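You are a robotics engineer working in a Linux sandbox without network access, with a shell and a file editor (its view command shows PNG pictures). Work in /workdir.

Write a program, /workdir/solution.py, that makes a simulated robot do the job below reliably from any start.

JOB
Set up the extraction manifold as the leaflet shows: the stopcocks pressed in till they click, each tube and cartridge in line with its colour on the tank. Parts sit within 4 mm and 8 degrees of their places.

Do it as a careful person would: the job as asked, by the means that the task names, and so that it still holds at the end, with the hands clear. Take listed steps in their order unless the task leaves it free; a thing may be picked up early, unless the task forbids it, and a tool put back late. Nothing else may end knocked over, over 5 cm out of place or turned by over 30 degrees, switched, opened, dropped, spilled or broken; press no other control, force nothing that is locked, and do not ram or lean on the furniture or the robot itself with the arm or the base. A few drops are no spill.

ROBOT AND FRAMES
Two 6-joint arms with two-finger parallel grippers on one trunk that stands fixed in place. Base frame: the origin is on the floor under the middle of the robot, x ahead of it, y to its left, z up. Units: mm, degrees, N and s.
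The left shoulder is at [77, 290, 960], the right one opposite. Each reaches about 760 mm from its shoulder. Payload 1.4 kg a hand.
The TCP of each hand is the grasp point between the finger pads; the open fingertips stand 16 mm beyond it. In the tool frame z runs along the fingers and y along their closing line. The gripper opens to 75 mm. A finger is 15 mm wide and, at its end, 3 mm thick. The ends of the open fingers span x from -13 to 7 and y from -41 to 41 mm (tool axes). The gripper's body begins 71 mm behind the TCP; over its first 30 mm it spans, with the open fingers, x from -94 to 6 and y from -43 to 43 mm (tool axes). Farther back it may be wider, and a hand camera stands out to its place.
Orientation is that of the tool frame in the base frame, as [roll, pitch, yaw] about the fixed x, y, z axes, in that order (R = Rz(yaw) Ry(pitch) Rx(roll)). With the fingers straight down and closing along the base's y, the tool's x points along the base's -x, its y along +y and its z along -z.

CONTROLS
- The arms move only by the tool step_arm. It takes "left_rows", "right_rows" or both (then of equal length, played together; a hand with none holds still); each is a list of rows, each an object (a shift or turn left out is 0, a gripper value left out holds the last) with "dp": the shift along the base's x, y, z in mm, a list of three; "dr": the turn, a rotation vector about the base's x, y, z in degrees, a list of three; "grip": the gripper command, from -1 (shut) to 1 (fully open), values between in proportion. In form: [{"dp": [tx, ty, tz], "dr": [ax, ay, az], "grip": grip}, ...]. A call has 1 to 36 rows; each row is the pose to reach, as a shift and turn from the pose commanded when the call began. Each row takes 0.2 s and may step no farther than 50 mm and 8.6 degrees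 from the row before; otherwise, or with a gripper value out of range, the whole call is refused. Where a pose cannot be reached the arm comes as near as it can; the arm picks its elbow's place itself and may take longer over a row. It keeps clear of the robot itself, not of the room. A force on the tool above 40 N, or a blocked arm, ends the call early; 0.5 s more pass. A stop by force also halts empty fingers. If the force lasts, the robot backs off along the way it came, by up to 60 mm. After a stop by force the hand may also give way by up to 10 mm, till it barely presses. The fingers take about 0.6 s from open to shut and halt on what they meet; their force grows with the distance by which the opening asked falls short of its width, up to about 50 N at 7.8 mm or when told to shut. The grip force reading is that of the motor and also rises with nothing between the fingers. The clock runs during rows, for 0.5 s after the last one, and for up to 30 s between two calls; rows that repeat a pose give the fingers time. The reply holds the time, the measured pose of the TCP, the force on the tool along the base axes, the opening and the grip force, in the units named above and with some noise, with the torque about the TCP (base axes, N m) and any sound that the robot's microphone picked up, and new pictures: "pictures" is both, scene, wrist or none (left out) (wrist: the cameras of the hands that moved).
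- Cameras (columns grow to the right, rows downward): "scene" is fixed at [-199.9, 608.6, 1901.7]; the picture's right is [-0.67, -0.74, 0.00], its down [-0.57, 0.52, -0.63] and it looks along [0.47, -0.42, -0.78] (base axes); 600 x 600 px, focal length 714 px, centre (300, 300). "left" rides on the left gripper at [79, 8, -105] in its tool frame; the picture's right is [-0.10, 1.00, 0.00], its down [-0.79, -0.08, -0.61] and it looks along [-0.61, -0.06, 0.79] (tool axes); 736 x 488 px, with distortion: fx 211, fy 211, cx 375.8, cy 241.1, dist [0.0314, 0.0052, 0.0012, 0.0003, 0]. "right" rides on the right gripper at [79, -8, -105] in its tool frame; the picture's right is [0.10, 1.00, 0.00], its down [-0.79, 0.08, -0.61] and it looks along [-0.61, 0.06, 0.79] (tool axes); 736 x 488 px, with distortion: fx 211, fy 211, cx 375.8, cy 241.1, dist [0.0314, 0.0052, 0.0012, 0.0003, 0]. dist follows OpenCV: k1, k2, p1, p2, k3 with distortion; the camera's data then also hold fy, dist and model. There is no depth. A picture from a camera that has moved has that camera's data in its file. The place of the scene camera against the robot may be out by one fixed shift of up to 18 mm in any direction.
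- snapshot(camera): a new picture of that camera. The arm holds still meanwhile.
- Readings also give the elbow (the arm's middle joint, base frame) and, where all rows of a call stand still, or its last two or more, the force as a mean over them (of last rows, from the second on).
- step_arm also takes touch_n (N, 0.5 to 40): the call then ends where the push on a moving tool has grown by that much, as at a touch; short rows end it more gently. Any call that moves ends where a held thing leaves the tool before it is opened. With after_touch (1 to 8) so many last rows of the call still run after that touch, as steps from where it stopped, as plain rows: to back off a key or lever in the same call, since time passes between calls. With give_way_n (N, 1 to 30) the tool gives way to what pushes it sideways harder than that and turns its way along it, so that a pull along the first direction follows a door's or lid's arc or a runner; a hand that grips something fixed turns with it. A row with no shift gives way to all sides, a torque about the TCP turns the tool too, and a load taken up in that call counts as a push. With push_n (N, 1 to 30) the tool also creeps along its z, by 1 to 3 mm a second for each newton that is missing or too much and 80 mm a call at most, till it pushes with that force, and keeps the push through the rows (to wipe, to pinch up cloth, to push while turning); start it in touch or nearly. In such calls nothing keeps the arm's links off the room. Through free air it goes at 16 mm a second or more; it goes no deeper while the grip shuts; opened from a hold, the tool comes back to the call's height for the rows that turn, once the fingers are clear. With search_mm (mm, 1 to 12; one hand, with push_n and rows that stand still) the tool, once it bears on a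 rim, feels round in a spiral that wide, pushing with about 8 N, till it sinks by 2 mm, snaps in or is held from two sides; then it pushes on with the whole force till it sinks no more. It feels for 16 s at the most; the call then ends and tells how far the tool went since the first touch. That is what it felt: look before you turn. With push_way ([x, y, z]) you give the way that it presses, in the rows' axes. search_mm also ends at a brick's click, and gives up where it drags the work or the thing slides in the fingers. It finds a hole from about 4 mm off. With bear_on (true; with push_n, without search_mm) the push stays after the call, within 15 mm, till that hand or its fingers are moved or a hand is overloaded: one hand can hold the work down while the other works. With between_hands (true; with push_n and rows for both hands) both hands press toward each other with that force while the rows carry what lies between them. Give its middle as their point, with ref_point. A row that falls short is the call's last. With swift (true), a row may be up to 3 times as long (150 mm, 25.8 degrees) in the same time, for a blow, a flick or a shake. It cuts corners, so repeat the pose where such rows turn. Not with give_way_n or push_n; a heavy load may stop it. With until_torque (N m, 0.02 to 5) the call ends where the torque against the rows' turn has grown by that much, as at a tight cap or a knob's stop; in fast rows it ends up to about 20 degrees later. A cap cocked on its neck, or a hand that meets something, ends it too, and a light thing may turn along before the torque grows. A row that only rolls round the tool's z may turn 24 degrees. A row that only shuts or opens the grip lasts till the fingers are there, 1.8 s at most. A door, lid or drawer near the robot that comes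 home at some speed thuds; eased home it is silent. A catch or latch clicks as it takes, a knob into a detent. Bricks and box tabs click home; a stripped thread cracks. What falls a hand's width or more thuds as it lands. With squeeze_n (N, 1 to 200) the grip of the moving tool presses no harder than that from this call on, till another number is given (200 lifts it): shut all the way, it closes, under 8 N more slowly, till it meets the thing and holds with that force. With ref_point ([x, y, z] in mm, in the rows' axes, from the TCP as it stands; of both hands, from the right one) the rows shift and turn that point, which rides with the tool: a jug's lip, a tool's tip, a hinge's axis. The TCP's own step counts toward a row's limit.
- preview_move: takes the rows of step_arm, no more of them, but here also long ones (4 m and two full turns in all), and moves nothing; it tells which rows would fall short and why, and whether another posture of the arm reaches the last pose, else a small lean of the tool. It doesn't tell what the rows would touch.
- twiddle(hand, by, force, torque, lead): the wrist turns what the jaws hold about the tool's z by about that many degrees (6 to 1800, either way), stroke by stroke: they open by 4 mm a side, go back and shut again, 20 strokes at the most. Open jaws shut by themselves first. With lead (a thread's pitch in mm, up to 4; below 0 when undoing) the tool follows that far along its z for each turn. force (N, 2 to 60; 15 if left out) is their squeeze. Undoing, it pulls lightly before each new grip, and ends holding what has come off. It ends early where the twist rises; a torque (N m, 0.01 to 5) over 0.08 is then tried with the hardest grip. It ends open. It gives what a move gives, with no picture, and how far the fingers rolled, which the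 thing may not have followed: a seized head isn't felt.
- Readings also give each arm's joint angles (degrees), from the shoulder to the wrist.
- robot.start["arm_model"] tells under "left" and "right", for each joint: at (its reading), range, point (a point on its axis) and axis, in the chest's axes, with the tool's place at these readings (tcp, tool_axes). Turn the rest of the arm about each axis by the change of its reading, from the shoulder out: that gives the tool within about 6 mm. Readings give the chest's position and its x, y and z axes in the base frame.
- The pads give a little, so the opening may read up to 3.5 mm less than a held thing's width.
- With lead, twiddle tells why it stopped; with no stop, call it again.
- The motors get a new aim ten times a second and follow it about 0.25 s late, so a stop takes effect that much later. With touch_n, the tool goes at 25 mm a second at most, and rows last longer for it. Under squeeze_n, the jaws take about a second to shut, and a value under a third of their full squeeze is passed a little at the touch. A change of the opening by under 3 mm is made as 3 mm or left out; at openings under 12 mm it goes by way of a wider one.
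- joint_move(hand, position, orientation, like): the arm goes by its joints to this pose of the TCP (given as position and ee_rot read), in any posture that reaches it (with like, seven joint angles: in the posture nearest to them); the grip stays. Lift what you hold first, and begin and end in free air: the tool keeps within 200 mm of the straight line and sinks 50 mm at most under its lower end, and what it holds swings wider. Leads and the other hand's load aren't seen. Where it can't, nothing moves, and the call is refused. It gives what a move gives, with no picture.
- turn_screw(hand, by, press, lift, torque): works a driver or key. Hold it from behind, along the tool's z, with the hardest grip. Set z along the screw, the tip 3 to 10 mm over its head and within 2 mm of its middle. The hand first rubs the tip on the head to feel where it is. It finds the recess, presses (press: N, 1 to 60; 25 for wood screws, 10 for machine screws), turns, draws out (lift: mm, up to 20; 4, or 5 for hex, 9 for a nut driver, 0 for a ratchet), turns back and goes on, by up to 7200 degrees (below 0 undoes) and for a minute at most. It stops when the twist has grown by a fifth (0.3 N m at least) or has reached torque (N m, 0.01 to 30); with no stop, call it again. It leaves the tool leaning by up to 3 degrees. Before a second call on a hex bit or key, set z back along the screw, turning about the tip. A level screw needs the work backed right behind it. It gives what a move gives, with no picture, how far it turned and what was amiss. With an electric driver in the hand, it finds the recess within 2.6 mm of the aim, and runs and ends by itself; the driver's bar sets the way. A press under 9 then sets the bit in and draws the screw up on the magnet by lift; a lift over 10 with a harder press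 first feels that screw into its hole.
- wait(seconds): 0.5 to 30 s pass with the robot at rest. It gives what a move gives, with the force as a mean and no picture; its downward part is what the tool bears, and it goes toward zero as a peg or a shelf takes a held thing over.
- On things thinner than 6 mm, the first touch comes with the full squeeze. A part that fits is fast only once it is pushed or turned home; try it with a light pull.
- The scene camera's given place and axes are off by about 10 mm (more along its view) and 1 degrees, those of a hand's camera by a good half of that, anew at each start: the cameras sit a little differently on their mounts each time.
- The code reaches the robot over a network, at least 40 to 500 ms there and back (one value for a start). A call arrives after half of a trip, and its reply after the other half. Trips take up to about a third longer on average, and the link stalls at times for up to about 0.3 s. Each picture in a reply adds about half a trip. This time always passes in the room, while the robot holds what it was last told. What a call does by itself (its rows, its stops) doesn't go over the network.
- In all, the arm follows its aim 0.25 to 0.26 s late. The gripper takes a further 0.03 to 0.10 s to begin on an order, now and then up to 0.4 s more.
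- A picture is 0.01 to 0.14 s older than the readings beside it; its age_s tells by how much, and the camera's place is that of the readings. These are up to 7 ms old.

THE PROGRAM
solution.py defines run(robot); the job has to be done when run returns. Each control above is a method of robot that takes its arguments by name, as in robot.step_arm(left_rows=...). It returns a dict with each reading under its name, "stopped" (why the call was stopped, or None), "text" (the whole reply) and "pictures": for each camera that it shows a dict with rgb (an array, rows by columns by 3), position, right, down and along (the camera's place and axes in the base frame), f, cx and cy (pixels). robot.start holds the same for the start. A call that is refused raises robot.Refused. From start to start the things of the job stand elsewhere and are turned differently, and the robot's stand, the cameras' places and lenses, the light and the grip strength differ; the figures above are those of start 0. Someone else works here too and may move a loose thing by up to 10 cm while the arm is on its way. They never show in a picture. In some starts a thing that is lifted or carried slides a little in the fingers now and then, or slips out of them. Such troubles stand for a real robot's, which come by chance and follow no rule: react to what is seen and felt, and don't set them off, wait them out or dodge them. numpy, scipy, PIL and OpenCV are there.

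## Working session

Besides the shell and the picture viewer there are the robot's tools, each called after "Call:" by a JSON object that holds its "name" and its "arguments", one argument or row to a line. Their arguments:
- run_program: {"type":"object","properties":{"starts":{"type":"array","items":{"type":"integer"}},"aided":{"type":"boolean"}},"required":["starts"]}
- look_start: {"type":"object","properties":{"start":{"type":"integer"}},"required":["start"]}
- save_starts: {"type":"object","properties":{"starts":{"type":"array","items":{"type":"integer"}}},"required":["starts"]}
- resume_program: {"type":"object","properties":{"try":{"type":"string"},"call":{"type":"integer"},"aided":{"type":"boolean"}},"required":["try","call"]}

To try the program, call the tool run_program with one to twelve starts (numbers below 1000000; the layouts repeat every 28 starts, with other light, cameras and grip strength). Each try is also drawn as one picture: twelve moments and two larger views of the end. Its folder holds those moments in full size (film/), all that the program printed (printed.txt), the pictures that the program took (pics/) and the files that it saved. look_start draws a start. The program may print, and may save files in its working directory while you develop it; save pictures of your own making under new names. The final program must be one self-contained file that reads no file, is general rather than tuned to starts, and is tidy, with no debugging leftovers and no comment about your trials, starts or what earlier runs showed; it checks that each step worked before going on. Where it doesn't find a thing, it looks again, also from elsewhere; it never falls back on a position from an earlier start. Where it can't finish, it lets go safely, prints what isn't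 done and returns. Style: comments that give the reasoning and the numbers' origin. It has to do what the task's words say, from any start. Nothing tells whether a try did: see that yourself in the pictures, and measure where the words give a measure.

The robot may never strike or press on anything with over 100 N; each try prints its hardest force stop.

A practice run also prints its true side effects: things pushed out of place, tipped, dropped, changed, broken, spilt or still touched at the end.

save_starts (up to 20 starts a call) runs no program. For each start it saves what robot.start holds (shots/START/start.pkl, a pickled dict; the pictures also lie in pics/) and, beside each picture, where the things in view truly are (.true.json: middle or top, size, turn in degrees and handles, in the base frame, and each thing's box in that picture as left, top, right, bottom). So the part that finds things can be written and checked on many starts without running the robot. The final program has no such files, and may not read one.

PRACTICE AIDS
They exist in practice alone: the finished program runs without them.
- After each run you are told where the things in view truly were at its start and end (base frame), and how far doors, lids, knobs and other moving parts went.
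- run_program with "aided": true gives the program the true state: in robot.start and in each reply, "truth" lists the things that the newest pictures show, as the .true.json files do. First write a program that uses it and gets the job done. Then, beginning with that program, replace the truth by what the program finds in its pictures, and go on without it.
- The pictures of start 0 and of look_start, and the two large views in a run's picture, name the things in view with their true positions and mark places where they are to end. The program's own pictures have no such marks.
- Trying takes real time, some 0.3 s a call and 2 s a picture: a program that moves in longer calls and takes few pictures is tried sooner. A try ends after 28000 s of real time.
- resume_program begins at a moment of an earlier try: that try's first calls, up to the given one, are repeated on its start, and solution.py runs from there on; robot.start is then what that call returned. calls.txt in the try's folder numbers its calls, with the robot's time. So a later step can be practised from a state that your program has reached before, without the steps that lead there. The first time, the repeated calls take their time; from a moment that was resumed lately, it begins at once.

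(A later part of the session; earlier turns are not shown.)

```bash
cd /workdir; sed -n 238,302p src/f_job.py; cat src/c_things.py
```

```text
                elif part in self.stopcocks and not part.fallen():
                    # Its handle has to be between the fingers or under them.
                    total[:, (np.abs(headings - 90) > 50) & (np.abs(headings - 90) < 150)] = np.inf
                    # The steeper the hand, the harder it can press: 25 N at 45 degrees, 35 N at 30. A second press needs that.
                    total += 3 * part.sits_in(goal) * tilts[:, None, None]
                if part.keyed and goal.base:
                    # If need be, a stopcock is set in its port turned, and then turned as far as may be by each new grasp.
                    total += np.where(spins == 0, 0, 300 + np.abs(spins) / (10 if part.fallen() else 1) if part.small else np.inf)
                t, p, s = np.unravel_index(total.argmin(), total.shape)
                yield total.min(), part, hand, goal, picks[t * len(headings) + p], spins[p, s], falls[t, 0, s]

    def easiest(self, parts, goal, tilts, swivel=0):
        return min(self.ways(parts, goal, np.array(tilts, float), swivel), key=lambda way: way[0])

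    def rescue(self, part, seat):
        """The way for a fallen part: to its seat if that is easy, or else to the open table, laid so as to make it easy."""
        tilts, lying = range(35, 91, 5), part.local
        direct = self.easiest([part], seat, tilts)
        # On something white, its clear end does not show, so it might be the other way round.
        easy = direct[4][2, 2] < -np.cos(np.radians(72)) and apply(part.pose(), part.edge * Z)[2] < TABLE + MAT + 15
        if np.isfinite(direct[0]) and (easy or part.goal and not part.goal.base):
            return direct
        spots = grid(range(380, 441, 20), range(-160, 161, 20), [TABLE + part.girth / 2])
        room = clearance(pose(spots), grid(*[range(-50, 51, 10)] * 2, [0]), self.world.obstacles(part, *self.hands), 5)
        spot, places = spots[(room - 0.01 * norm(spots[:, :2] - (410, 0), axis=1)).argmax()], []
        for heading in (90, 115, 140, -90, -115, -140):
            part.local = pose(spot, heading * Z) @ pose(-0.6 * part.edge * X, 90 * Y)
            places.append((self.easiest([part], seat, tilts)[0], heading, Seat(None, part.local, 10, None, (3,))))
        part.local = lying
        for swivel in (0, 25, -25, 50, -50):
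            for onward, _, place in sorted(places):
                # Only to be laid elsewhere, it may be taken from either end and either way round.
                way = self.easiest([part], place, np.outer((1, -1), range(45, 136, 15)).ravel(), swivel)
                if np.isfinite(way[0] + onward):
                    return way
        return direct

    def plan(self, parts, seat):
        """Chooses one of the parts, the hand, the grasp, the goal and the fall."""
        fallen = parts[0].fallen()
        best = self.rescue(parts[0], seat) if fallen else self.easiest(parts, seat, range(20, 76, 5))
        cost, part, hand, goal, grasp, spin, fall = best
        if np.isinf(cost):
            raise Setback(f"the {part.name} or its place is out of reach")
        spin = pose(degrees=spin * Z)
        if not part.keyed:
            # A round part's frame may be turned at will.
            part.turn_frame(inverse(spin))
            grasp = spin @ grasp
        elif fallen or turn_of(spin)[2]:
            goal = Seat(goal.base, goal.local @ spin, goal.entry)
        part.seat, part.goal, part.fall = seat, goal, fall
        return part, hand, grasp

    def detour(self, part, seat):
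        """The poses by which a small part goes from its board to the tank: out of its row, and in front of the gauge.

        What is carried low over the open table falls little and stays in reach, should it slip."""
        home = part.home
        if not part.small or home.base not in self.boards or seat is home:
            return np.zeros((0, 4, 4))
        out, front = raised(home.pose(), 45), pose(-100 * self.tank.pose()[:3, 1]) @ seat.pose()
        if part not in self.stopcocks:
            behind = (out - front)[:3, 3] @ self.tank.pose()[:3, 1]
            out = pose(-np.clip(behind - 40, 50, 120) * home.base.pose()[:3, 1]) @ out
# ---------------------------------------------------------------- the things of the job
# All sizes were measured on the parts. Each thing's origin is under its middle; as the robot sees it, its x points
# to the right and its y away. Only the make of the things is known here; where they are is found in the pictures.

TABLE = 740.0                               # the bench's nominal height; the arms' bases are measured against it
PORTS = np.array([-94, -64, -34, 34, 64, 94.0])   # labels, rack holes and lid ports, along x
SLOTS = np.arange(-100, 101, 40.0)          # the places on the two boards
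MAT = 8.0                                   # a board's thickness
LABEL_Y, LABEL_Z = -42.5, 62.7
TANK_FLOOR, TANK_RIM = 8.0, 125.0
RACK_FLOOR, RACK_TOP = 6.2, 62.0
LID_SEAT, LID_UNDERSIDE, PORT_TOP = 97.0, 29.5, 46.6
COCK_ROW, COCK_FOOT, COCK_TIP, COCK_TOP = -65.0, 4.0, 8.0, 32.0
CARTRIDGE_TIP = 8.0


def tank_shape():
    """Glass gives no sure edges, so the tank is measured by its six labels and its gauge."""
    shape = Shape()
    for x in PORTS:
        corners = np.array([x, LABEL_Y, LABEL_Z]) + np.array([(-1, 0, -1), (1, 0, -1), (1, 0, 1), (-1, 0, 1)]) * (11.4, 0, 10.45)
        for k, outward in enumerate((-Z, X, Z, -X)):
            shape.line(corners[k], corners[(k + 1) % 4], outward, -Y, Y, VIVID, 3)
        shape.box((x - 11.4, x + 11.4), (LABEL_Y, -41.5), (40, 73.1))
    shape.disc((0, -67.9, 27), 18.3, LIGHT, (X, Z))
    shape.solid([(0, y, 27) + 20 * spoke for spoke in shape.spokes(0, (X, Z)) for y in (-67.9, -42)])
    shape.box((118, 141), (-6, 6), (46, 58))
    for side in (-1, 1):
        shape.box((-118, 118), sorted((36 * side, 42 * side)), (0, TANK_RIM), opaque=False)
        shape.box(sorted((112 * side, 118 * side)), (-42, 42), (0, TANK_RIM), opaque=False)
    shape.mark(PORTS, [LABEL_Y], LABEL_Z, COLOURED)
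    shape.mark([-124, 0, 124], [LABEL_Y], LABEL_Z, COLOURED, -1)
    shape.mark([-64, 64], [LABEL_Y], LABEL_Z + 24, COLOURED, -1)
    shape.mark([0], [-55], 47, BLACK)
    return shape


def rack_shape():
    shape = Shape()
    shape.box((-107.9, 107.9), (-21, 21), (RACK_TOP - 3, RACK_TOP), LIGHT, 7)
    shape.box((-107.9, 107.9), (-21, 21), (22, 26))
    shape.box((-108.1, 108.1), (-30.1, 30.1), (1.4, 6.4), LIGHT, 7)
    shape.cylinder((RACK_TOP, 108.5), 6.9, ANY, "tb")
    for x in PORTS:
        shape.disc((x, 0, RACK_TOP), 8.65, DARK)
    shape.mark([-100, -79, -49, -20, 20, 49, 79, 100], [-15, 15], RACK_TOP, WHITE)
    shape.mark([-100, -60, -20, 20, 60, 100], [31], RACK_TOP, WHITE, -1)
    shape.mark([-122, 122], [0, 15], RACK_TOP, WHITE, -1)
    shape.mark([0], [0], 85, WHITE, -1)
    return shape


def lid_shape():
    shape = Shape()
    shape.box((-133.3, 133.3), (-45.4, 45.4), (LID_UNDERSIDE, 38), LIGHT, 4)
    shape.cylinder((38, 63.5), 11.9, DARK, "tb")
    for x in PORTS:
        shape.cylinder((38, PORT_TOP), 6, DARK, "tb", x)
        shape.disc((x, 0, PORT_TOP), 2.6, DARK)
    for x, y in grid((-126, 126), (-30, 30)):
        shape.cylinder((0, LID_UNDERSIDE), 3, x=x, y=y)
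    shape.mark([-124, -62, 0, 62, 124], [-37, 37], 38, WHITE)
    shape.mark([-124, -62, 0, 62, 124], [-60, 54], 38, WHITE, -1)
    shape.mark([-146, 146], [-30, 30], 38, WHITE, -1)
    shape.mark([-6, 0, 6], [0], 55, WHITE, -1)
    return shape


def tube_board_shape():
    shape = Shape(6.1)
    shape.box((-138.9, 138.9), (-179.3, 28.8), (0, MAT), VIVID, foot=False)
    shape.box((-120.3, 120.3), (-17.3, 17.3), (MAT, MAT + 39.9), LIGHT, foot=False)
    shape.mark([-114, -40, 40, 114], [-11], MAT + 40, WHITE)
    shape.mark([-120, -80, -40, 0, 40, 80, 120], [0], MAT + 80, COLOURED, -1)
    return shape


def cartridge_board_shape():
    shape = Shape(6.1)
    shape.box((-123.9, 123.9), (-84.7, 153.3), (0, MAT), VIVID, foot=False)
    shape.box((-118.2, 118.2), (-16, 16), (MAT, MAT + 36.1), LIGHT, foot=False)
    shape.box((-116, 116), (COCK_ROW - 11, COCK_ROW + 11), (MAT, MAT + 12.6), LIGHT, foot=False)
    shape.mark([-112, -40, 40, 112], [-10], MAT + 36, WHITE)
    shape.mark([-112, -40, 40, 112], [COCK_ROW], MAT + 12.6, WHITE)
    shape.mark([-120, -80, -40, 0, 40, 80, 120], [0], MAT + 55, COLOURED, -1)
    return shape


def tube_shape():
    shape = Shape()
    shape.cylinder((64.3, 96.5), 8.1, VIVID, "nb")
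    shape.cylinder((0, 100), 8)
    shape.mark([0], [0], 76, COLOURED)
    return shape


def stopcock_shape():
    shape = Shape(3.1)
    shape.box((-1.4, 1.4), (-13.8, -8.1), (9.9, 22.9), VIVID, 1)
    shape.cylinder((COCK_TIP, COCK_TOP), 6.2, LIGHT, "t")
    shape.cylinder((0, COCK_TIP), 2.1, ANY)
    shape.disc((0, 0, COCK_TOP), 2.45, DARK)
    shape.mark([0], [-11], 17, RED)
    return shape


def cartridge_shape():
    shape = Shape()
    shape.cylinder((39.2, 69.5), 7.9, VIVID, "nb")
    shape.cylinder((73, 75), 9.8)
    shape.disc((0, 0, 75), 9.8, LIGHT)
    shape.cylinder((CARTRIDGE_TIP, 24), 7.7, ANY)
    shape.cylinder((24, 39.2), 7.7)
    shape.cylinder((0, CARTRIDGE_TIP), 2.1, ANY)
    shape.mark([0], [0], 49, COLOURED)
    return shape


# The outline of a finger as its own camera sees it, from the outer side round the tip to the pad's far edge,
# in tool axes with y counted outward from the pad.
FINGER_OUTLINE = np.array([(7, 19.6, -45.1), (6.9, 13.4, -30.1), (6.3, 6.75, -12.5), (6.45, 3.5, 5.1), (5.85, 2.05, 15.4),
                           (4.6, -0.1, 15.5), (-5.3, -0.75, 13.4), (-27.1, 0, -11.4), (-49.15, 1.5, -36.8)])
FINGERTIP = np.array([(6.5, 0, 16), (-8, 0, 16), (6.5, 0, 11), (-11, 0, 11)])     # the corners of its last 5 mm
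OPEN = 75.0


def finger_shape(width):
    shape = Shape()
    sections = [[(x, y, z) for x in (6.5, far) for y in (0, thickness)]
                for z, far, thickness in ((16, -8, 3), (5, -14, 3.6), (-12, -28, 6.8), (-62, -75, 26))]
    for side in (1, -1):
        for upper, lower in zip(sections, sections[1:]):
            shape.solid((np.array(upper + lower) + width / 2 * Y) * (1, side, 1))
        outline = (FINGER_OUTLINE + width / 2 * Y) * (1, side, 1)
        # The outline was measured on the open hand and holds for that alone.
        for a, b, outward in zip(outline, outline[1:], [Y] * 4 + [Z, Z - 2 * Y, -Y, -Y] if width > OPEN - 1 else []):
            shape.line(a, b, outward * (1, side, 1), X, -X, DARK, 1)
    return shape


def gripper_shape():
    """The gripper behind its fingers: the body, the wrist, and the camera on its stick."""
    shape = Shape()
    shape.box((-94, 10), (-50, 50), (-90, -60))
    shape.cylinder((-210, -90), 32, x=-44)
    # The robot keeps its own parts apart as if they were stouter; and far from the TCP, a degree's error is 2 mm.
    shape.box((-99, -60), (-54, 54), (-100, -56), opaque=False)
    shape.cylinder((-260, -110), 46, x=-44, opaque=False)
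    shape.box((66, 102), (-24, 24), (-140, -103), opaque=False)
    shape.box((-15, 66), (-12, 12), (-160, -122), opaque=False)
    return shape
```

```bash
cd /workdir; sed -n 1,290p src/d_world.py
```

```text
# ---------------------------------------------------------------- what is known, and how well

class Belief:
    """All that is not known exactly, as the mean and covariance of one Kalman filter."""

    def __init__(self):
        self.mean, self.cov = np.zeros(0), np.zeros((0, 0))

    def add(self, sigmas):
        self.cov = block_diag(self.cov, np.diag(np.square(sigmas)))
        self.mean = np.r_[self.mean, np.zeros(len(sigmas))]
        return slice(len(self.mean) - len(sigmas), len(self.mean))

    def loosen(self, slot, sigmas):
        self.cov[slot, slot] += np.diag(np.square(sigmas))

    def fade(self, slot, keep, sigmas):
        """Keeps that share of what is known of a slot and fills up with fresh doubt."""
        self.mean[slot] *= keep
        self.cov[slot] *= keep
        self.cov[:, slot] *= keep
        self.loosen(slot, np.sqrt(1 - keep ** 2) * np.array(sigmas))


class Arm:
    """Where an arm's tool and camera truly are, given its readings.

    The readings are off by a shifted base, an offset in each joint, a sag that grows with each joint's load, and a
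    small rest that changes as the arm moves. The filter learns all of these from the pictures."""

    REST = [0.6] * 3 + [0.1] * 3
    SOFTNESS = np.array([0, 0.03, 0.03, 0.35, 0.9, 0])     # degrees per N m
    STIFFNESS = np.array([200, 350, 200, 10, 10, 10])      # N m per radian by which a motor is kept from its aim
    MASSES = np.array([1.2, 0.85, 0.46, 0.35, 0.75])       # kg: upper arm, forearm, two wrist links, hand

    def __init__(self, belief, name, start):
        self.belief, self.name = belief, name
        model = start["arm_model"][name]
        self.joints = [k for k, (low, high) in enumerate(model["range"]) if high > low]
        self.zero, self.limits, points, axes = (np.array(model[key], float)[self.joints]
                                                for key in ("at", "range", "point", "axis"))
        chest = frame(start["chest position"], np.transpose(start["chest axes"]))
        self.points, self.axes = apply(chest, points), unit(axes) @ chest[:3, :3].T
        self.home = chest @ frame(model["tcp"], np.transpose(model["tool_axes"]))
        self.base = belief.add([8, 5, 8, 0.4, 1, 0.2])
        self.offsets = belief.add([1.2, 1.2, 1.2, 2.6, 1.8, 3])
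        self.softness = belief.add([0.001, 0.02, 0.02, 0.1, 0.4, 0.001])
        self.mount = belief.add([4, 4, 7, 0.5, 0.5, 0.5])
        self.rest = belief.add(self.REST)
        self.bloom = belief.add([0.15])     # pixels by which light spreads over an edge
        self.held, self.load = None, 0.0
        self.greys = []                     # the table's colour in each of its pictures
        self.reading = self.placed_for = self.last = None
        self.read(start)

    def read(self, reply):
        turn = Rotation.from_euler("xyz", reply[self.name + "_ee_rot"], degrees=True).as_rotvec(degrees=True)
        reading = pose(reply[self.name + "_position"], turn)
        if self.reading is not None:
            step = difference(reading, self.reading)
            # Gear play turns over within the first millimetres of a move; the remainder changes with the posture.
            travel = norm(step[:3]) + 4 * norm(step[3:])
            self.belief.fade(self.rest, np.exp(-0.02 - 0.2 * np.tanh(travel / 4) - travel / 150), self.REST)
        self.reading = reading
        self.angles = np.array(reply[self.name + "_joint angles"], float)[self.joints]
        self.width = reply[self.name + "_width"]
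        self.force = np.array(reply.get(self.name + "_mean force", reply[self.name + "_force"]))
        data = (reply.get("pictures") or {}).get(self.name)
        if data:
            self.lens = inverse(reading) @ frame(data["position"], np.transpose([data[k] for k in ("right", "down", "along")]))

    def links(self, angles):
        """For rows of joint angles: the tool's pose, and a point and the axis of each joint."""
        turns = pose(self.points, (angles - self.zero)[..., None] * self.axes) @ pose(-self.points)
        for k in range(1, 6):
            turns[:, k] = turns[:, k - 1] @ turns[:, k]
        axes = np.einsum("nkij,kj->nki", turns[..., :3, :3], self.axes)
        return turns[:, 5] @ self.home, np.einsum("nkij,kj->nki", turns[..., :3, :3], self.points) + turns[..., :3, 3], axes

    def torques(self, angles):
        tool, points, axes = self.links(angles)
        centres = np.concatenate([(points[:, 1:4] + points[:, 2:5]) / 2, points[:, 5:],
                                  apply(tool, [(-44, 0, -110), (0, 0, 0)])], 1)
        weights = -9.81e-3 * np.outer(np.r_[self.MASSES, self.load], Z)
        moments = np.cross(centres[:, None] - points[:, :, None], weights)
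        return np.einsum("njlk,njk,jl->nj", moments, axes, np.triu(np.ones((6, 6)), -1))

    def true_angles(self, angles):
        mean = self.belief.mean
        return angles + mean[self.offsets] + (self.SOFTNESS + mean[self.softness]) * self.torques(angles)

    def stand(self):
        return moved(pose(self.points[0]), self.belief.mean[self.base]) @ pose(-self.points[0])

    def error(self, angles):
        """What turns a read pose into the true one, at rows of joint angles."""
        return self.stand() @ self.links(self.true_angles(angles))[0] @ inverse(self.links(angles)[0])

    def place(self):
        """The tool's true pose, and its twist per unit of each unknown."""
        state = np.r_[self.belief.mean, self.angles, self.reading.ravel(), self.load].tobytes()
        if state != self.placed_for:
            angles, stand = self.angles[None], self.stand()
            _, points, axes = self.links(self.true_angles(angles))
            points, spins = apply(stand, points[0]), np.radians(axes[0] @ stand[:3, :3].T)
            T = moved(self.error(angles)[0] @ self.reading, self.belief.mean[self.rest])
            rate = np.zeros((6, len(self.belief.mean)))
            rate[:, self.base] = twists(points[0], np.eye(3))
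            rate[:, self.offsets] = np.hstack([np.cross(points, spins), spins]).T
            rate[:, self.softness] = rate[:, self.offsets] * self.torques(angles)
            rate[:, self.rest] = twists(T[:3, 3], np.eye(3))
            self.placed_for, self.placed = state, (T, rate)
        return self.placed[0].copy(), self.placed[1].copy()

    def pose(self):
        return self.place()[0]

    def camera(self):
        T, rate = self.place()
        T = T @ self.lens @ pose(*self.belief.mean[self.mount].reshape(2, 3))
        rate[:, self.mount] = twists(T[:3, 3], T)
        return T, rate

    def solve(self, goals):
        """The joint angles that bring the true tool to each goal, and by how many mm each is missed."""
        angles = np.tile(self.angles, (len(goals), 1))
        scale = np.array([1, 1, 1, 3.5, 3.5, 3.5])      # a degree counts as its arc at the hand's length
        for k in range(24):
            if k in (0, 12):
                wanted = inverse(self.error(angles)) @ goals
            tool, points, axes = self.links(angles)
            miss = difference(wanted, tool) * scale
            rate = np.concatenate([np.cross(np.radians(axes), tool[:, None, :3, 3] - points), axes], 2) * scale
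            step = np.linalg.solve(rate @ rate.swapaxes(1, 2) + 0.02 * np.eye(6), rate @ miss[..., None])[..., 0]
            step *= np.minimum(1, 20 / (np.abs(step).max(1, keepdims=True) + 1e-9))
            # Ten degrees are kept spare at each joint's ends, for steering and for a part that has swung in the fingers.
            angles = np.clip(angles + step, self.limits[:, 0] + 10, self.limits[:, 1] - 10)
        return angles, norm(miss, axis=1)

    def slack(self, goals):
        """By how many mm the arm is short of full stretch at each goal. Minus infinity beyond a joint's range."""
        angles, miss = self.solve(goals)
        tool, points, _ = self.links(angles)
        wrists = (inverse(self.error(angles)) @ goals @ inverse(tool) @ pose(points[:, 3]))[:, :3, 3]
        slack = norm(np.diff(self.points[1:4], axis=0), axis=1).sum() - norm(wrists - points[:, 1], axis=1)
        return np.where((miss < 1) | (slack < 3), slack, -np.inf)


class Thing:
    """A rigid thing that rests on the table, on another thing, or in a hand."""

    def __init__(self, world, name, shape, play=0.0):
        self.belief, self.name, self.shape = world.belief, name, shape
        self.play = play        # how many mm a touch may shift it on what it rests on
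        self.slot = self.belief.add([0.02] * 6)
        self.parent, self.local = None, np.eye(4)
        self.found = False
        self.whereabouts = []   # while it is not found: where it may be, as arguments of put
        self.small = len(shape.marks) == 1              # mostly white or clear, and told by its one coloured piece
        self.votes = np.zeros((len(shape.marks), 3))    # how blue, green and yellow its marks have looked
        world.things.append(self)

    def put(self, parent, local, sigmas):
        """Expects it at that pose on the parent, give or take that many mm and degrees along its own axes."""
        self.parent, self.local = parent, local
        self.belief.fade(self.slot, 0, sigmas)

    def turn_frame(self, turn):
        """Turns the frame of a round thing about its axis. Its doubt is much the same every way round."""
        self.local = self.local @ pose(*self.belief.mean[self.slot].reshape(2, 3)) @ turn
        self.belief.mean[self.slot] = 0
        axes = block_diag(turn[:3, :3], turn[:3, :3])
        self.belief.cov[self.slot] = axes.T @ self.belief.cov[self.slot]
        self.belief.cov[:, self.slot] = self.belief.cov[:, self.slot] @ axes

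    def loosen(self, sigmas):
        self.belief.loosen(self.slot, sigmas)

    def jolt(self):
        """Allows for a touch, which may have shifted it and all that it rests on."""
        self.loosen(self.play * np.array([1, 1, 0.1, 0.05, 0.05, 0.5]))
        if isinstance(self.parent, Thing):
            self.parent.jolt()

    def place(self):
        T, rate = self.parent.place() if self.parent else (np.eye(4), np.zeros((6, len(self.belief.mean))))
        expected = T @ self.local
        T = expected @ pose(*self.belief.mean[self.slot].reshape(2, 3))
        rate[:, self.slot] = twists(T[:3, 3], expected)
        return T, rate

    def pose(self):
        T = self.local @ pose(*self.belief.mean[self.slot].reshape(2, 3))
        return self.parent.pose() @ T if self.parent else T

    def lose(self):
        """Gives up its place. Someone may have moved it by up to 100 mm, on the table or onto a board."""
        T = self.pose()
        level = pose(np.r_[T[:2, 3], TABLE + MAT / 2], heading_of(T[:3, 0]) * Z)
        self.whereabouts.insert(0, (None, level, [55, 55, 4, 1, 1, 20]))
        self.put(None, T, [0.02] * 6)
        self.found = False

    def carrier(self):
        """The arm that it moves with, if any."""
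        return self.parent.carrier() if isinstance(self.parent, Thing) else self.parent

    def colour(self, mark=0):
        return self.votes[mark].argmax()

    def known(self):
        return self.found and (not isinstance(self.parent, Thing) or self.parent.known())


class World:
    """Fits the things' outlines to the pictures, and thereby the arms' errors too."""

    def __init__(self):
        self.belief, self.things = Belief(), []
        self.random = np.random.default_rng(0)

    def obstacles(self, *but):
        """Shape and pose of all that is known, but for these things and the things of these hands."""
        return [(thing.shape, thing.pose()) for thing in self.things
                if thing.known() and thing not in but and thing.carrier() not in but]

    def hidden(self, eye, points, owners):
        """Which points, each on the thing with that index, cannot be seen from the eye."""
        hidden = np.zeros(len(points), bool)
        for index, thing in enumerate(self.things):
            if thing.known():
                back = inverse(thing.pose())
                hidden |= thing.shape.hides(apply(back, eye), apply(back, points), np.where(owners == index, -0.3, 0.5))
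        return hidden

    def outlines(self, camera, picture, things):
        """For the edge points that the camera should see: owner, place, pixel, normal, tone, and how many pixels
        each moves along its normal per mm."""
        eye, back = camera[:3, 3], inverse(camera)
        rows = [np.zeros((0, 11))]
        for thing in things:
            T = thing.pose()
            own = thing.shape.outline(apply(inverse(T), eye))
            rows.append(np.column_stack([apply(T, own[:, :3]), own[:, 3:6] @ T[:3, :3].T, own[:, 6:9] @ T[:3, :3].T,
                                         own[:, 9], np.full(len(own), self.things.index(thing))]))
        rows = np.vstack(rows)
        seen = apply(back, rows[:, :3])
        # Beyond 480 mm the parts are too few pixels wide to tell one edge from the next.
        rows = rows[(seen[:, 2] > 30) & (norm(seen, axis=1) < 480) & picture.shows(picture.pixels(seen))]
        rows = rows[~self.hidden(eye, rows[:, :3], rows[:, 10])]
        places = rows[:, :3]
        pixels = picture.pixels(apply(back, places))
        slopes = np.stack([(picture.pixels(apply(back, places + 0.1 * axis)) - pixels) / 0.1 for axis in (X, Y, Z)], 2)
        normals = unit(np.einsum("nij,nj->ni", slopes, rows[:, 3:6]))[:, ::-1] * (1, -1)
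        normals *= np.sign(np.einsum("ni,nij,nj->n", normals, slopes, rows[:, 6:9]))[:, None]
        return rows[:, 10].astype(int), places, pixels, normals, rows[:, 9].astype(int), np.einsum("ni,nij->nj", normals, slopes)

    def fit(self, arm, picture, things, prior, widest):
        """One update of the filter, iterated from the present mean with a narrowing search for each edge.

        Returns the new covariance and, for each thing, how many edge points were due and how many agree."""
        belief = self.belief
        information = inverse(belief.cov)
        for narrowing in (1, 0.8, 0.55, 0.35, 0.2, 0.1, 0.1):
            camera, camera_rate = arm.camera()
            owners, places, pixels, normals, tones, slopes = self.outlines(camera, picture, things)
            total, pull, tally = information.copy(), information @ (prior - belief.mean), {}
            for index in np.unique(owners):
                thing, own = self.things[index], owners == index
                rate = np.vstack([thing.place()[1] - camera_rate, np.eye(len(prior))[arm.bloom]])
                rows = np.column_stack([slopes[own], np.cross(places[own], slopes[own]), np.ones(own.sum())])
                doubt = np.sqrt(((rows @ (rate @ belief.cov @ rate.T)) * rows).sum(1))
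                spread = np.hypot(np.minimum(1.3 * doubt, widest) * narrowing, 0.8)
                offsets, rows[:, 6] = picture.find_edges(pixels[own], normals[own], tones[own], spread)
                misses = np.nan_to_num(offsets - rows[:, 6] * belief.mean[arm.bloom], nan=1e3)
                noise = np.hypot(0.5 * spread, 0.2 * norm(slopes[own], axis=1))
                # A thing's edge points share their errors: together they count as 30 at the most.
                weights = min(1, 30 / own.sum()) / (1 + (misses / noise) ** 2 / 2) ** 2 / noise ** 2
                total += rate.T @ (rows.T * weights @ rows) @ rate
                pull += rate.T @ (rows.T @ (weights * misses))
                telling = (tones[own] == VIVID) | (not thing.small)
                tally[thing] = (telling.sum(), (np.abs(misses) < 2 * noise)[telling].sum())
            belief.mean = belief.mean + np.linalg.solve(total, pull)
        cov = inverse(total)
        return (cov + cov.T) / 2, tally

    def doubt(self, arm, thing):
        """The shift and turn of a thing against a camera, per unit of each unknown, and their covariance."""
        T, rate = thing.place()
        rate = np.linalg.solve(twists(T[:3, 3], np.eye(3)), rate - arm.camera()[1])
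```

```bash
cd /workdir; sed -n 290,530p src/d_world.py
```

```text
        rate = np.linalg.solve(twists(T[:3, 3], np.eye(3)), rate - arm.camera()[1])
        return rate, rate @ self.belief.cov @ rate.T

    def best_step(self, arm, picture, things, slot, steps, usual=np.inf):
        """Tries out steps of a slot's unknowns that are too long for the fit, which would catch on the wrong edges.

        Returns the one that suits the picture best, the less so the more it exceeds the usual length, and whether
        it does so far better than staying."""
        camera, camera_rate = arm.camera()
        _, places, pixels, normals, tones, slopes = self.outlines(camera, picture, things)
        if len(places) < 15:
            return np.zeros(6), False
        rows = np.column_stack([slopes, np.cross(places, slopes)]) @ (things[0].place()[1] - camera_rate)[:, slot]
        steps = np.vstack([np.zeros(6), steps])
        shifts = steps @ rows.T
        support = picture.support(pixels, normals, tones, shifts)
        lengths = norm(steps, axis=1)
        best = (support - 0.1 * lengths - (lengths / usual) ** 2).argmax()
        # What is within a pixel, the fit finds by itself.
        return steps[best], support[best] > 1.2 * support[(shifts ** 2).mean(1) < 1].max() + 4

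    def absorb(self, arm, picture, skip):
        """Learns from all the standing things whose outlines can be foreseen well. Returns the share of each that agrees."""
        belief, eye, shares = self.belief, arm.camera()[0][:3, 3], {}
        things = [thing for thing in self.things if thing.known() and not thing.carrier() and thing not in skip and
                  np.sqrt(np.trace(self.doubt(arm, thing)[1][:3, :3])) < 0.04 * norm(thing.pose()[:3, 3] - eye)]
        # After a long move the arm is some 2 mm, and up to 6 mm, from where it is thought to be.
        step, called_for = self.best_step(arm, picture, things, arm.rest, grid(*[np.arange(-6, 7.0)] * 3, [0], [0], [0]), 2)
        if called_for:
            belief.mean[arm.rest] += step
            belief.cov[arm.rest, arm.rest] += np.outer(step, step) / 9 + np.diag([0.4] * 3 + [0] * 3)
        prior, things = belief.mean, things + [arm.fingers]
        while True:
            belief.mean = prior
            cov, tally = self.fit(arm, picture, things, prior, 8)
            shares.update({thing: agree / due for thing, (due, agree) in tally.items() if due >= 10})
            # What has been moved would only mislead: fit again without it.
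            astray = [thing for thing in things if shares.get(thing, 1) < 0.35]
            if not astray:
                belief.cov = cov
                return shares
            things = [thing for thing in things if thing not in astray]

    def follow(self, part, arms):
        """Fits a held part to these arms' last pictures.

        A poor fit means that it has slid, or swung on touching something. Then a fan of such slips is tried as well."""
        belief, results = self.belief, []
        part.slacken(0.3)
        mean, cov, slips = belief.mean, belief.cov, part.slips()
        turns = [(swing, 0) for swing in range(-15, 16, 5)] + [(0, -4), (0, 4)] * part.keyed
        for slip in [None] + [(down, 0, *turn) for down in (0, 4, 9) for turn in turns]:
            belief.mean, belief.cov, counts = mean.copy(), cov.copy(), np.zeros(2)
            if slip:
                belief.mean[part.slot] += slip @ slips
                part.slacken(2.5, 1.5, 2)
                part.loosen([0.4, 0.4, 0.4, 1, 1, 2 * part.keyed])
            for arm in arms:
                belief.cov, tally = self.fit(arm, arm.last, [part], belief.mean, 8)
                counts += tally.get(part, (0, 0))
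            due, agree = counts
            if not slip:
                usual = due + 10
            # A slip has to fit clearly better than none, and the more so the greater it is.
            odds = 0.08 + 0.005 * np.abs(slip).sum() if slip else 0
            results.append(((agree - due / 2) / usual - odds, belief.mean, belief.cov))
            if not slip and agree > 0.7 * due:
                break
        _, belief.mean, belief.cov = max(results, key=lambda result: result[0])

    def family(self, thing):
        return [thing] + [member for child in self.things if child.parent is thing and child.found
                          for member in self.family(child)]

    def guesses(self, arm, picture, thing, count):
        """The poses within its doubt at which a thing's marks suit the picture best, in the camera's frame."""
        T, back = thing.pose(), inverse(arm.camera()[0])
        marks = [(apply(inverse(T) @ member.pose(), place), look, sign)
                 for member in self.family(thing) for place, look, sign in member.shape.marks]
        kinds = [(look, sign) for _, look, sign in marks]
        maps = {look: cv2.GaussianBlur(picture.looks[look], (0, 0), 1.5) for look, _ in kinds}
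        root = np.linalg.cholesky(self.doubt(arm, thing)[1])

        def score(draws):
            poses, total = (back @ moved(T, draws @ root.T))[:, :3], -0.002 * (draws ** 2).sum(1)
            for place, look, sign in marks:
                pixels = picture.pixels(poses @ np.r_[place, 1])
                column, row = np.clip(pixels.round(), 0, picture.size - 1).astype(int).T
                total += sign * np.where(picture.shows(pixels), maps[look][row, column], 0.3) / kinds.count((look, sign)) ** 0.5
            return total

        draws = self.random.uniform(-2, 2, (count, 6))
        draws = draws[np.argsort(-score(draws))[:600]]
        # Each of the best climbs by itself, so that a row's likeness to itself one place on cannot win.
        for size in np.geomspace(8, 1, 12):
            trials = draws + self.random.normal(size=(12,) + draws.shape) * np.minimum(
                size * np.array([1, 1, 1, 0.5, 0.5, 0.5]) / np.diag(root), 0.5) * (np.arange(12) > 0)[:, None, None]
            scores = score(trials.reshape(-1, 6)).reshape(12, -1)
            draws = trials[scores.argmax(0), np.arange(len(draws))]
        steps, best = (draws @ root.T)[np.argsort(-scores.max(0))], []
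        while len(steps) and len(best) < 3:
            best.append(back @ moved(T, steps[0]))
            steps = steps[norm((steps - steps[0]) * (1, 1, 0.3, 0.3, 0.3, 1), axis=1) > 10]
        return best

    def search(self, arm, picture, thing, count=150000):
        """Looks for a thing anywhere within its doubt. Returns whether it was found."""
        belief, was_found = self.belief, thing.found
        prior, results = belief.mean, []
        thing.found = True
        for guess in self.guesses(arm, picture, thing, count):
            belief.mean = prior
            for _ in range(3):
                rate, cov = self.doubt(arm, thing)
                belief.mean = belief.mean + belief.cov @ rate.T @ np.linalg.solve(
                    cov, difference(arm.camera()[0] @ guess, thing.pose()))
            # The marks place it to within some 5 mm; its edges do the rest.
            for size in (5, 3, 2, 1):
                steps = self.random.normal(size=(3000, 6)) * size * (1, 1, 1, 0.4, 0.4, 0.4)
                belief.mean[thing.slot] += self.best_step(arm, picture, self.family(thing), thing.slot, steps)[0]
            cov, tally = self.fit(arm, picture, self.family(thing), prior, 2.5)
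            due, agree = np.sum([(0, 0)] + list(tally.values()), 0)
            results.append((agree - (0.4 * due + 2 if thing.small else 0.55 * due + 8), belief.mean, cov))
        surplus, mean, cov = max(results, key=lambda result: result[0])
        belief.mean, belief.cov, thing.found = (mean, cov, True) if surplus > 0 else (prior, belief.cov, was_found)
        return surplus > 0

    def seek(self, arm, picture, thing):
        """Searches round a thing's place or, if that is not known, at each of its whereabouts."""
        if thing.found:
            return self.search(arm, picture, thing)
        for place in thing.whereabouts:
            thing.put(*place)
            if self.search(arm, picture, thing):
                return True
        return False

    def see(self, arm, data):
        picture, back = Picture(data), inverse(arm.camera()[0])
        table = apply(back, grid(np.arange(330, 660, 15.0), np.arange(-400, 450, 15.0), [TABLE]))
        pixels = picture.pixels(table)
        pixels = pixels[picture.shows(pixels) & (table[:, 2] > 0)]
        if len(pixels) > 100 or not arm.greys:
            arm.greys.append(np.median(picture.sample(pixels[None])[0], 0))
        # The exposure changes from picture to picture, the cast does not. The boards are as red as the table.
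        picture.classify(np.median([grey / grey[0] for grey in arm.greys], 0) * arm.greys[-1][0])
        return picture

    def read_marks(self, arm, picture):
        """Notes the colours of the labels and the bands. Returns for each small part in view whether its colour shows."""
        camera, shown = arm.camera()[0], {}
        marks = [(thing, index, look, apply(thing.pose(), place)) for thing in self.things if thing.known()
                 for index, (place, look, sign) in enumerate(thing.shape.marks) if sign > 0 and look in (RED, COLOURED)]
        places = np.reshape([mark[3] for mark in marks], (-1, 3))
        pixels = picture.pixels(apply(inverse(camera), places))
        # The marks lie inside their parts, so the line of sight is tested from 10 mm beside them on.
        sights = camera[:3, 3] - places
        nearer = places + 10 * sights / norm(sights * (1, 1, 0.35), axis=1, keepdims=True)
        clear = picture.shows(pixels) & ~self.hidden(camera[:3, 3], nearer, np.full(len(places), -1))
        for k in np.flatnonzero(clear):
            (thing, index, look, place), (column, row) = marks[k], pixels[k].round().astype(int)
            red, green, blue = picture.rgb[row, column]
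            # Yellow has half a lead in green and green half a lead in yellow, so the greatest lead tells all three.
            leads = np.array([2 * blue - red - green, 2 * green - red - blue, red + green - 2 * blue])
            thing.votes[index] += leads / (red + green + blue + 40) * (150 / norm(place - camera[:3, 3])) ** 2
            if thing.small:
                shown[thing] = picture.looks[look if look == RED else thing.colour(),
                                             row - 2:row + 3, column - 2:column + 3].max() > 0.7
        return shown


class Hunt:
    """The search for a small part that has fallen and may lie any way up, in all the pictures taken since."""

    def __init__(self, world, part, spot):
        self.world, self.part, self.views = world, part, []
        (self.mark, look, _), = part.shape.marks
        self.look = look if look == RED else part.colour()
        # From the bench's front edge to the leaflet, and up to the top of the lid.
        self.places = grid(np.arange(280, 650, 4.0), spot[1] + np.arange(-280, 281, 4.0), TABLE + np.arange(2, 160, 4.0))

    def add(self, picture, camera):
        """Maps what is pale and what has the part's colour: above 0 in small patches, below 0 where there is none,
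        and 0 in large areas and wherever something known may account for it or hide it."""
        # A tube's milky glass is but a third lighter than the table.
        pale = np.clip(((picture.rgb / picture.GREY).min(2) - 1.1) / 0.3, 0, 1)
        pale, colour = (cv2.GaussianBlur(look, (0, 0), 1) - 0.6 * cv2.GaussianBlur(look, (0, 0), 15) - 0.4
                        for look in (pale, picture.looks[self.look]))
        for shape, T in self.world.obstacles():
            coloured = any(look <= COLOURED and sign > 0 for _, look, sign in shape.marks)
            for hull, _, opaque in shape.solids:
                seen = apply(inverse(camera) @ T, hull.points)
                if opaque and apply(T, hull.points)[:, 2].max() > TABLE + MAT + 3 and seen[:, 2].min() > 20:
                    outline = cv2.convexHull(picture.pixels(seen).round().astype(np.int32))
                    mask = cv2.dilate(cv2.fillConvexPoly(np.zeros(pale.shape, np.uint8), outline, 1), None) > 0
                    # A colour in front of something white still counts.
                    pale[mask], colour[mask] = 0, 0 if coloured else colour[mask].clip(0)
        self.views.append((picture, camera, np.array([pale, colour])))

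    def readings(self, places, layers):
        """For each view, its eye and what its maps have at these places: layer 0 for pale, 1 for the colour."""
        for picture, camera, maps in self.views:
            pixels = picture.pixels(apply(inverse(camera), places))
            column, row = np.moveaxis(np.clip(pixels.round(), 0, picture.size - 1).astype(int), -1, 0)
            yield camera[:3, 3], picture.shows(pixels) * maps[layers, row, column]

    def score(self, poses, count):
        """How much of the maps the part would cover in these poses, reckoned on so many patches of it."""
        shape = self.part.shape
        points, normals, solids = shape.patches(count, self.world.random)
        places, layers = apply(poses, points), (solids == 0).astype(int)
        # A patch counts by the area that it turns to the eye. The coloured piece counts as much as all the rest.
        cover = sum(values * (unit(apply(inverse(poses), [eye]))[:, 0] @ normals.T).clip(0)
                    for eye, values in self.readings(places, layers)) @ (1 / np.bincount(layers)[layers]) / len(self.views)
        # The true pose covers some 0.1. Beside that: it is inside nothing, it rests low, most likely it lies level,
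        # and it hardly stands on its head.
        spine = np.outer(np.linspace(12, shape.corners()[:, 2].max(), 6), Z)
        return (cover + 0.005 * clearance(poses, spine, self.world.obstacles(), 4)
                - 0.0002 * places[..., 2].mean(1) + 0.01 * np.exp(-(poses[:, 2, 2] / 0.1) ** 2) - 0.04 * (poses[:, 2, 2] < -0.6))

    def best(self):
        """Its likeliest pose, or None. Its colour is where lines of sight meet; from there ever fewer poses climb."""
        random, colour = self.world.random, sum(values for _, values in self.readings(self.places, 1))
        places = self.places[np.argsort(-colour)[:min((colour > 0.6).sum(), 1000)]]
        if not len(places):
            return None
        poses = pose(random.choice(places, 3000), Rotation.random(3000, random).as_rotvec(degrees=True))
        for count, size in zip(np.geomspace(3000, 10, 25).astype(int), np.geomspace(24, 1.5, 25)):
            steps = random.normal(size=(int(60 / count ** 0.5) + 2, count, 6)) * size * (0.13, 0.13, 0.13, 1, 1, 1)
            trials = moved(poses[:count], steps)
            # End for end it looks much the same, so that is tried too.
            trials[0], trials[-1] = poses[:count], trials[-1] @ pose(degrees=180 * Y)
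            scores = self.score(trials.reshape(-1, 4, 4) @ pose(-self.mark), int(4000 / count ** 0.5)).reshape(-1, count)
            poses = trials[scores.argmax(0), np.arange(count)][np.argsort(-scores.max(0))]
        return poses[0] @ pose(-self.mark)
```

```bash
cd /workdir; cat src/e_hand.py; cat dev/ex12.py
```

```text
# ---------------------------------------------------------------- moving the hands

def hand_pose(position, heading, tilt):
    """The tool with its fingers leaning from straight down by tilt toward heading, and closing level."""
    return pose(position, np.multiply.outer(heading, Z)) @ pose(degrees=np.multiply.outer(180 - np.array(tilt), Y))


def between(start, end, spacing):
    """Poses along the straight way from start to end, at most that many mm, or a quarter as many degrees, apart."""
    step = difference(end, start)
    count = int(max(norm(step[:3]), 4 * norm(step[3:])) / spacing) + 1
    return moved(start, np.outer(np.arange(1, count + 1) / count, step))


class Hand(Arm):
    """An arm that moves its true tool, as the filter knows it, and keeps off the things that are known."""

    # A straight elbow has to swing far for a millimetre, which jerks the hand. This much slack keeps it bent by 28 degrees.
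    SLACK = 16

    def __init__(self, robot, world, name):
        super().__init__(world.belief, name, robot.start)
        self.robot, self.world = robot, world
        self.side = 1 if name == "left" else -1
        self.other, self.calibrated = None, False
        self.fingers = Thing(world, "fingers", finger_shape(self.width))
        self.gripper = Thing(world, "gripper", gripper_shape())
        for part in (self.fingers, self.gripper):
            part.parent, part.found = self, True
        self.finger_skin, self.gripper_skin = finger_shape(0.02).skin(4), self.gripper.shape.skin(14)

    def send(self, steps, width=None, **options):
        grip = {} if width is None else {"grip": float(np.clip(2 * width / OPEN - 1, -1, 1))}
        rows = [{"dp": step[:3].tolist(), "dr": step[3:].tolist(), **grip} for step in np.array(steps, float)]
        reply = self.robot.step_arm(**{self.name + "_rows": rows}, **options)
        for hand in (self, self.other):
            hand.read(reply)
        self.fingers.shape = finger_shape(self.width)
        part = self.held
        if part and self.width < part.girth / 2:
            self.held, self.load = None, 0
            part.lose()
            raise Setback(f"the {part.name} has slipped out of the fingers")
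        if part and any(sound in str(reply.get("heard")) for sound in ("snap", "click")):
            part.clicked = True
        return reply

    def grip(self, width, **options):
        return self.send(np.zeros((2, 6)), width, **options)

    def steps_to(self, goals):
        """The rows that lead to these true poses. They count from the reading, so the arm's present sag is kept."""
        readings = inverse(self.error(self.solve(goals)[0])) @ moved(goals, -self.belief.mean[self.rest])
        return difference(readings, self.reading)

    def eased(self, goal):
        """The goal, or if that would stretch the arm too far, the goal leant back about the held part's foot."""
        foot = pose((inverse(self.pose()) @ self.held.pose())[:3, 3]) if self.held else np.eye(4)
        axis = unit(np.cross(goal[:3, 3] - self.points[0], Z))
        for _ in range(3):
            lack = self.SLACK - self.slack(goal[None])[0]
            # The wrist is some 260 mm from the foot, so a degree gains 4.5 mm.
            if 0.5 < lack < np.inf:
                goal = moved(goal @ foot, np.r_[0, 0, 0, axis * lack / 4.5]) @ inverse(foot)
        return goal

    def go(self, goal, pace=25, **options):
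        """Straight to a pose, at that many mm a row."""
        goal = self.eased(goal)
        while True:
            way = between(self.pose(), goal, pace)
            if self.send(self.steps_to(way[:36]), **options)["stopped"]:
                raise Setback(f"the {self.name} hand has met something on its way")
            if len(way) <= 36:
                return

    def nudge(self, T, step):
        """Shifts and turns the pose T, which rides with the tool. Two more rows let the joints stop creeping."""
        steps = self.steps_to(between(self.pose(), self.eased(moved(T, step) @ inverse(T) @ self.pose()), 5))
        if self.send(np.vstack([steps, steps[-1], steps[-1]]))["stopped"]:
            raise Setback(f"the {self.name} hand is blocked")

    def settle(self, goal, within):
        """The joints stick and slip by about 1 mm, so this repeats small moves till one of them ends near enough."""
        for _ in range(6):
            step = difference(self.eased(goal), self.pose())
            if norm(step[:2]) < within and abs(step[2]) < 1 + within and norm(step[3:]) < 0.5 + within / 2:
                return
            self.nudge(self.pose(), 0.7 * step)

    def press(self, most):
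        """Pushes straight down, harder and harder till the held part clicks in or that force is reached, and eases off.

        The wrist is twenty times as soft as the elbow, so a hand that is just sent lower pushes along its slant and
        tips the tank. Instead each joint is aimed off by what its share of an upright force takes."""
        angles, (tool, points, axes) = self.angles, self.links(self.angles[None])
        give = np.degrees(np.cross(axes[0], tool[0, :3, 3] - points[0]) / 1000 / self.STIFFNESS[:, None])
        offsets, demand = [np.zeros(6)], np.zeros(3)
        for force in np.arange(0, most, 2.0):
            demand += 2 * Z + (0.2, 0.2, 0.4) * (force * Z - self.force)
            offset = difference(self.links((angles - give @ demand)[None])[0][0], tool[0])
            # With its aim 140 mm or 30 degrees away the arm counts as blocked, and at 40 N it stops.
            share = max(norm(offset[:3]) / 130, norm(offset[3:]) / 28, 1)
            step = difference(moved(tool[0], offset / share), moved(tool[0], offsets[-1]))
            reply = self.send(np.outer([1 / 3, 2 / 3, 1, 1, 1], step))
            if reply["stopped"]:
                return
            # An aim that the arm has not taken up must not be undone.
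            if "out of reach" in reply["text"]:
                break
            offsets.append(offset / share)
            if self.held.clicked or share > 1 or norm(self.force) > 34:
                break
        self.send(difference(moved(tool[0], offsets[::-1] + offsets[:1]), moved(tool[0], offsets[-1])))

    def skin(self, width):
        apart = np.sign(self.finger_skin[:, 1:2]) * width / 2 * Y
        return np.vstack([self.finger_skin + apart, self.gripper_skin])

    def travel(self, goal, width=None, descend=True):
        """Straight, or else up, across and down: the lowest way on which hand and load pass everything by 15 mm."""
        here, obstacles = self.pose(), self.world.obstacles(self)
        points = self.skin(max(self.width, width or 0))
        if self.held:
            points = np.vstack([points, apply(inverse(here) @ self.held.pose(), self.held.shape.skin(12))])
        for level in min(here[2, 3], goal[2, 3]) + np.arange(0, 400, 12):
            up, over = (self.eased(raised(T, max(level - T[2, 3], 0))) for T in (here, goal))
            way = np.concatenate([up[None], between(up, over, 15)])
            room = clearance(way, points, obstacles, 15)
            # Where an end of it lies between things, the way may narrow toward that end, down to 6 mm.
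            needs = [max(room[end] - 1, 6) + 0.25 * norm(way[:, :3, 3] - way[end, :3, 3], axis=1) for end in (0, -1)]
            if (room >= np.minimum(np.minimum(*needs), 15)).all():
                break
        else:
            raise Setback(f"the {self.name} hand finds no free way")
        for leg, grip in ((up, None), (over, width), (goal if descend else over, None)):
            if norm(difference(leg, self.pose())) > 5 or grip:
                self.go(leg, width=grip)

    def opening(self, part, span, T):
        """The opening that leaves the fingers most room at T, toward that span of the part and toward all else."""
        obstacles = self.world.obstacles(self, part)
        return span + 2 * max((3.5, 5, 6.5, 8), key=lambda gap: (
            clearance(T[None], self.skin(span + 2 * gap), obstacles, gap)[0] + gap / 4))

    def let_go(self, part):
        """Opens the fingers and draws them 40 mm back along themselves.

        That way is as free as the grasp was. Going up, they might catch under a cartridge's rim."""
        self.grip(self.opening(part, part.girth, self.pose()))
        self.go(self.pose() @ pose(-40 * Z), 6)

    def picture(self):
        self.last = self.world.see(self, self.send(np.zeros((1, 6)), pictures="wrist")["pictures"][self.name])
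        return self.last

    def look(self, *sought):
        """Takes a picture, searches it for the sought things, and learns from all that it shows.

        Returns for each thing in view the share of its outline that is borne out."""
        picture, world = self.picture(), self.world
        found = [thing for thing in sought if world.seek(self, picture, thing)]
        shares = world.absorb(self, picture, skip=[member for thing in found for member in world.family(thing)])
        # The small parts show few edges; their colour in its place proves as much.
        for part, shown in world.read_marks(self, picture).items():
            shares[part] = max(shares.get(part, 0), int(shown))
        return shares | dict.fromkeys(found, 1)

    def calibrate(self):
        """Finds the camera's true mount from the outline of the open fingers. Returns whether it has."""
        picture, prior = self.picture(), self.belief.mean
        for shift in grid((0, -6, 6), (0, -6, 6)):
            self.belief.mean = prior.copy()
            self.belief.mean[self.mount][:2] += shift
            cov, tally = self.world.fit(self, picture, [self.fingers], prior, 10)
            due, agree = tally[self.fingers]
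            if agree > 0.85 * due:
                self.belief.cov, self.calibrated = cov, True
                return True
        self.belief.mean = prior
        return False




def _run(robot):
    job = Job(robot); h = job.right; b = job.cartridge_board
    job.find(h, (b, job.rack, job.tank), (510, -300), 3)
    rng = np.random.default_rng(int(abs(job.tank.pose()[1, 3]) * 1000))
    part = job.cartridges[-1]
    for k in range(56):
        if k % 14 == 0:
            tilt = (40, 60, 45, 55)[k // 14]
            h.travel(raised(part.pose() @ part.grasp(150, tilt), 38), 35); job.look([h])
        x, z = rng.uniform(-11, 3), rng.uniform(-7, 8); sq = int(rng.choice([20, 200]))
        g = hand_pose(74 * Z, 150, tilt) @ pose((-x, 0, -z))
        h.go(part.pose() @ g, 6); h.look(); h.settle(part.pose() @ g, 1.5)
        h.grip(0, squeeze_n=sq); w = h.width; rim = apply(inverse(h.pose()) @ part.pose(), 74 * Z)
        h.go(raised(h.pose(), 14), 6); w2 = h.width
        h.grip(35); n = _N[0] + 1
        pic = h.picture(); _, tally = job.world.fit(h, pic, [part], job.world.belief.mean.copy(), 2) if 0 else (0, {})
        sh = job.world.absorb(h, pic, [])
        _p("* grip", k, tilt, sq, rim[0], rim[2], w, w2, "share %.2f" % sh.get(part, -1), n)
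        if k % 14 == 13: h.go(h.pose() @ pose(-40 * Z), 6)
    job.park(h)
```

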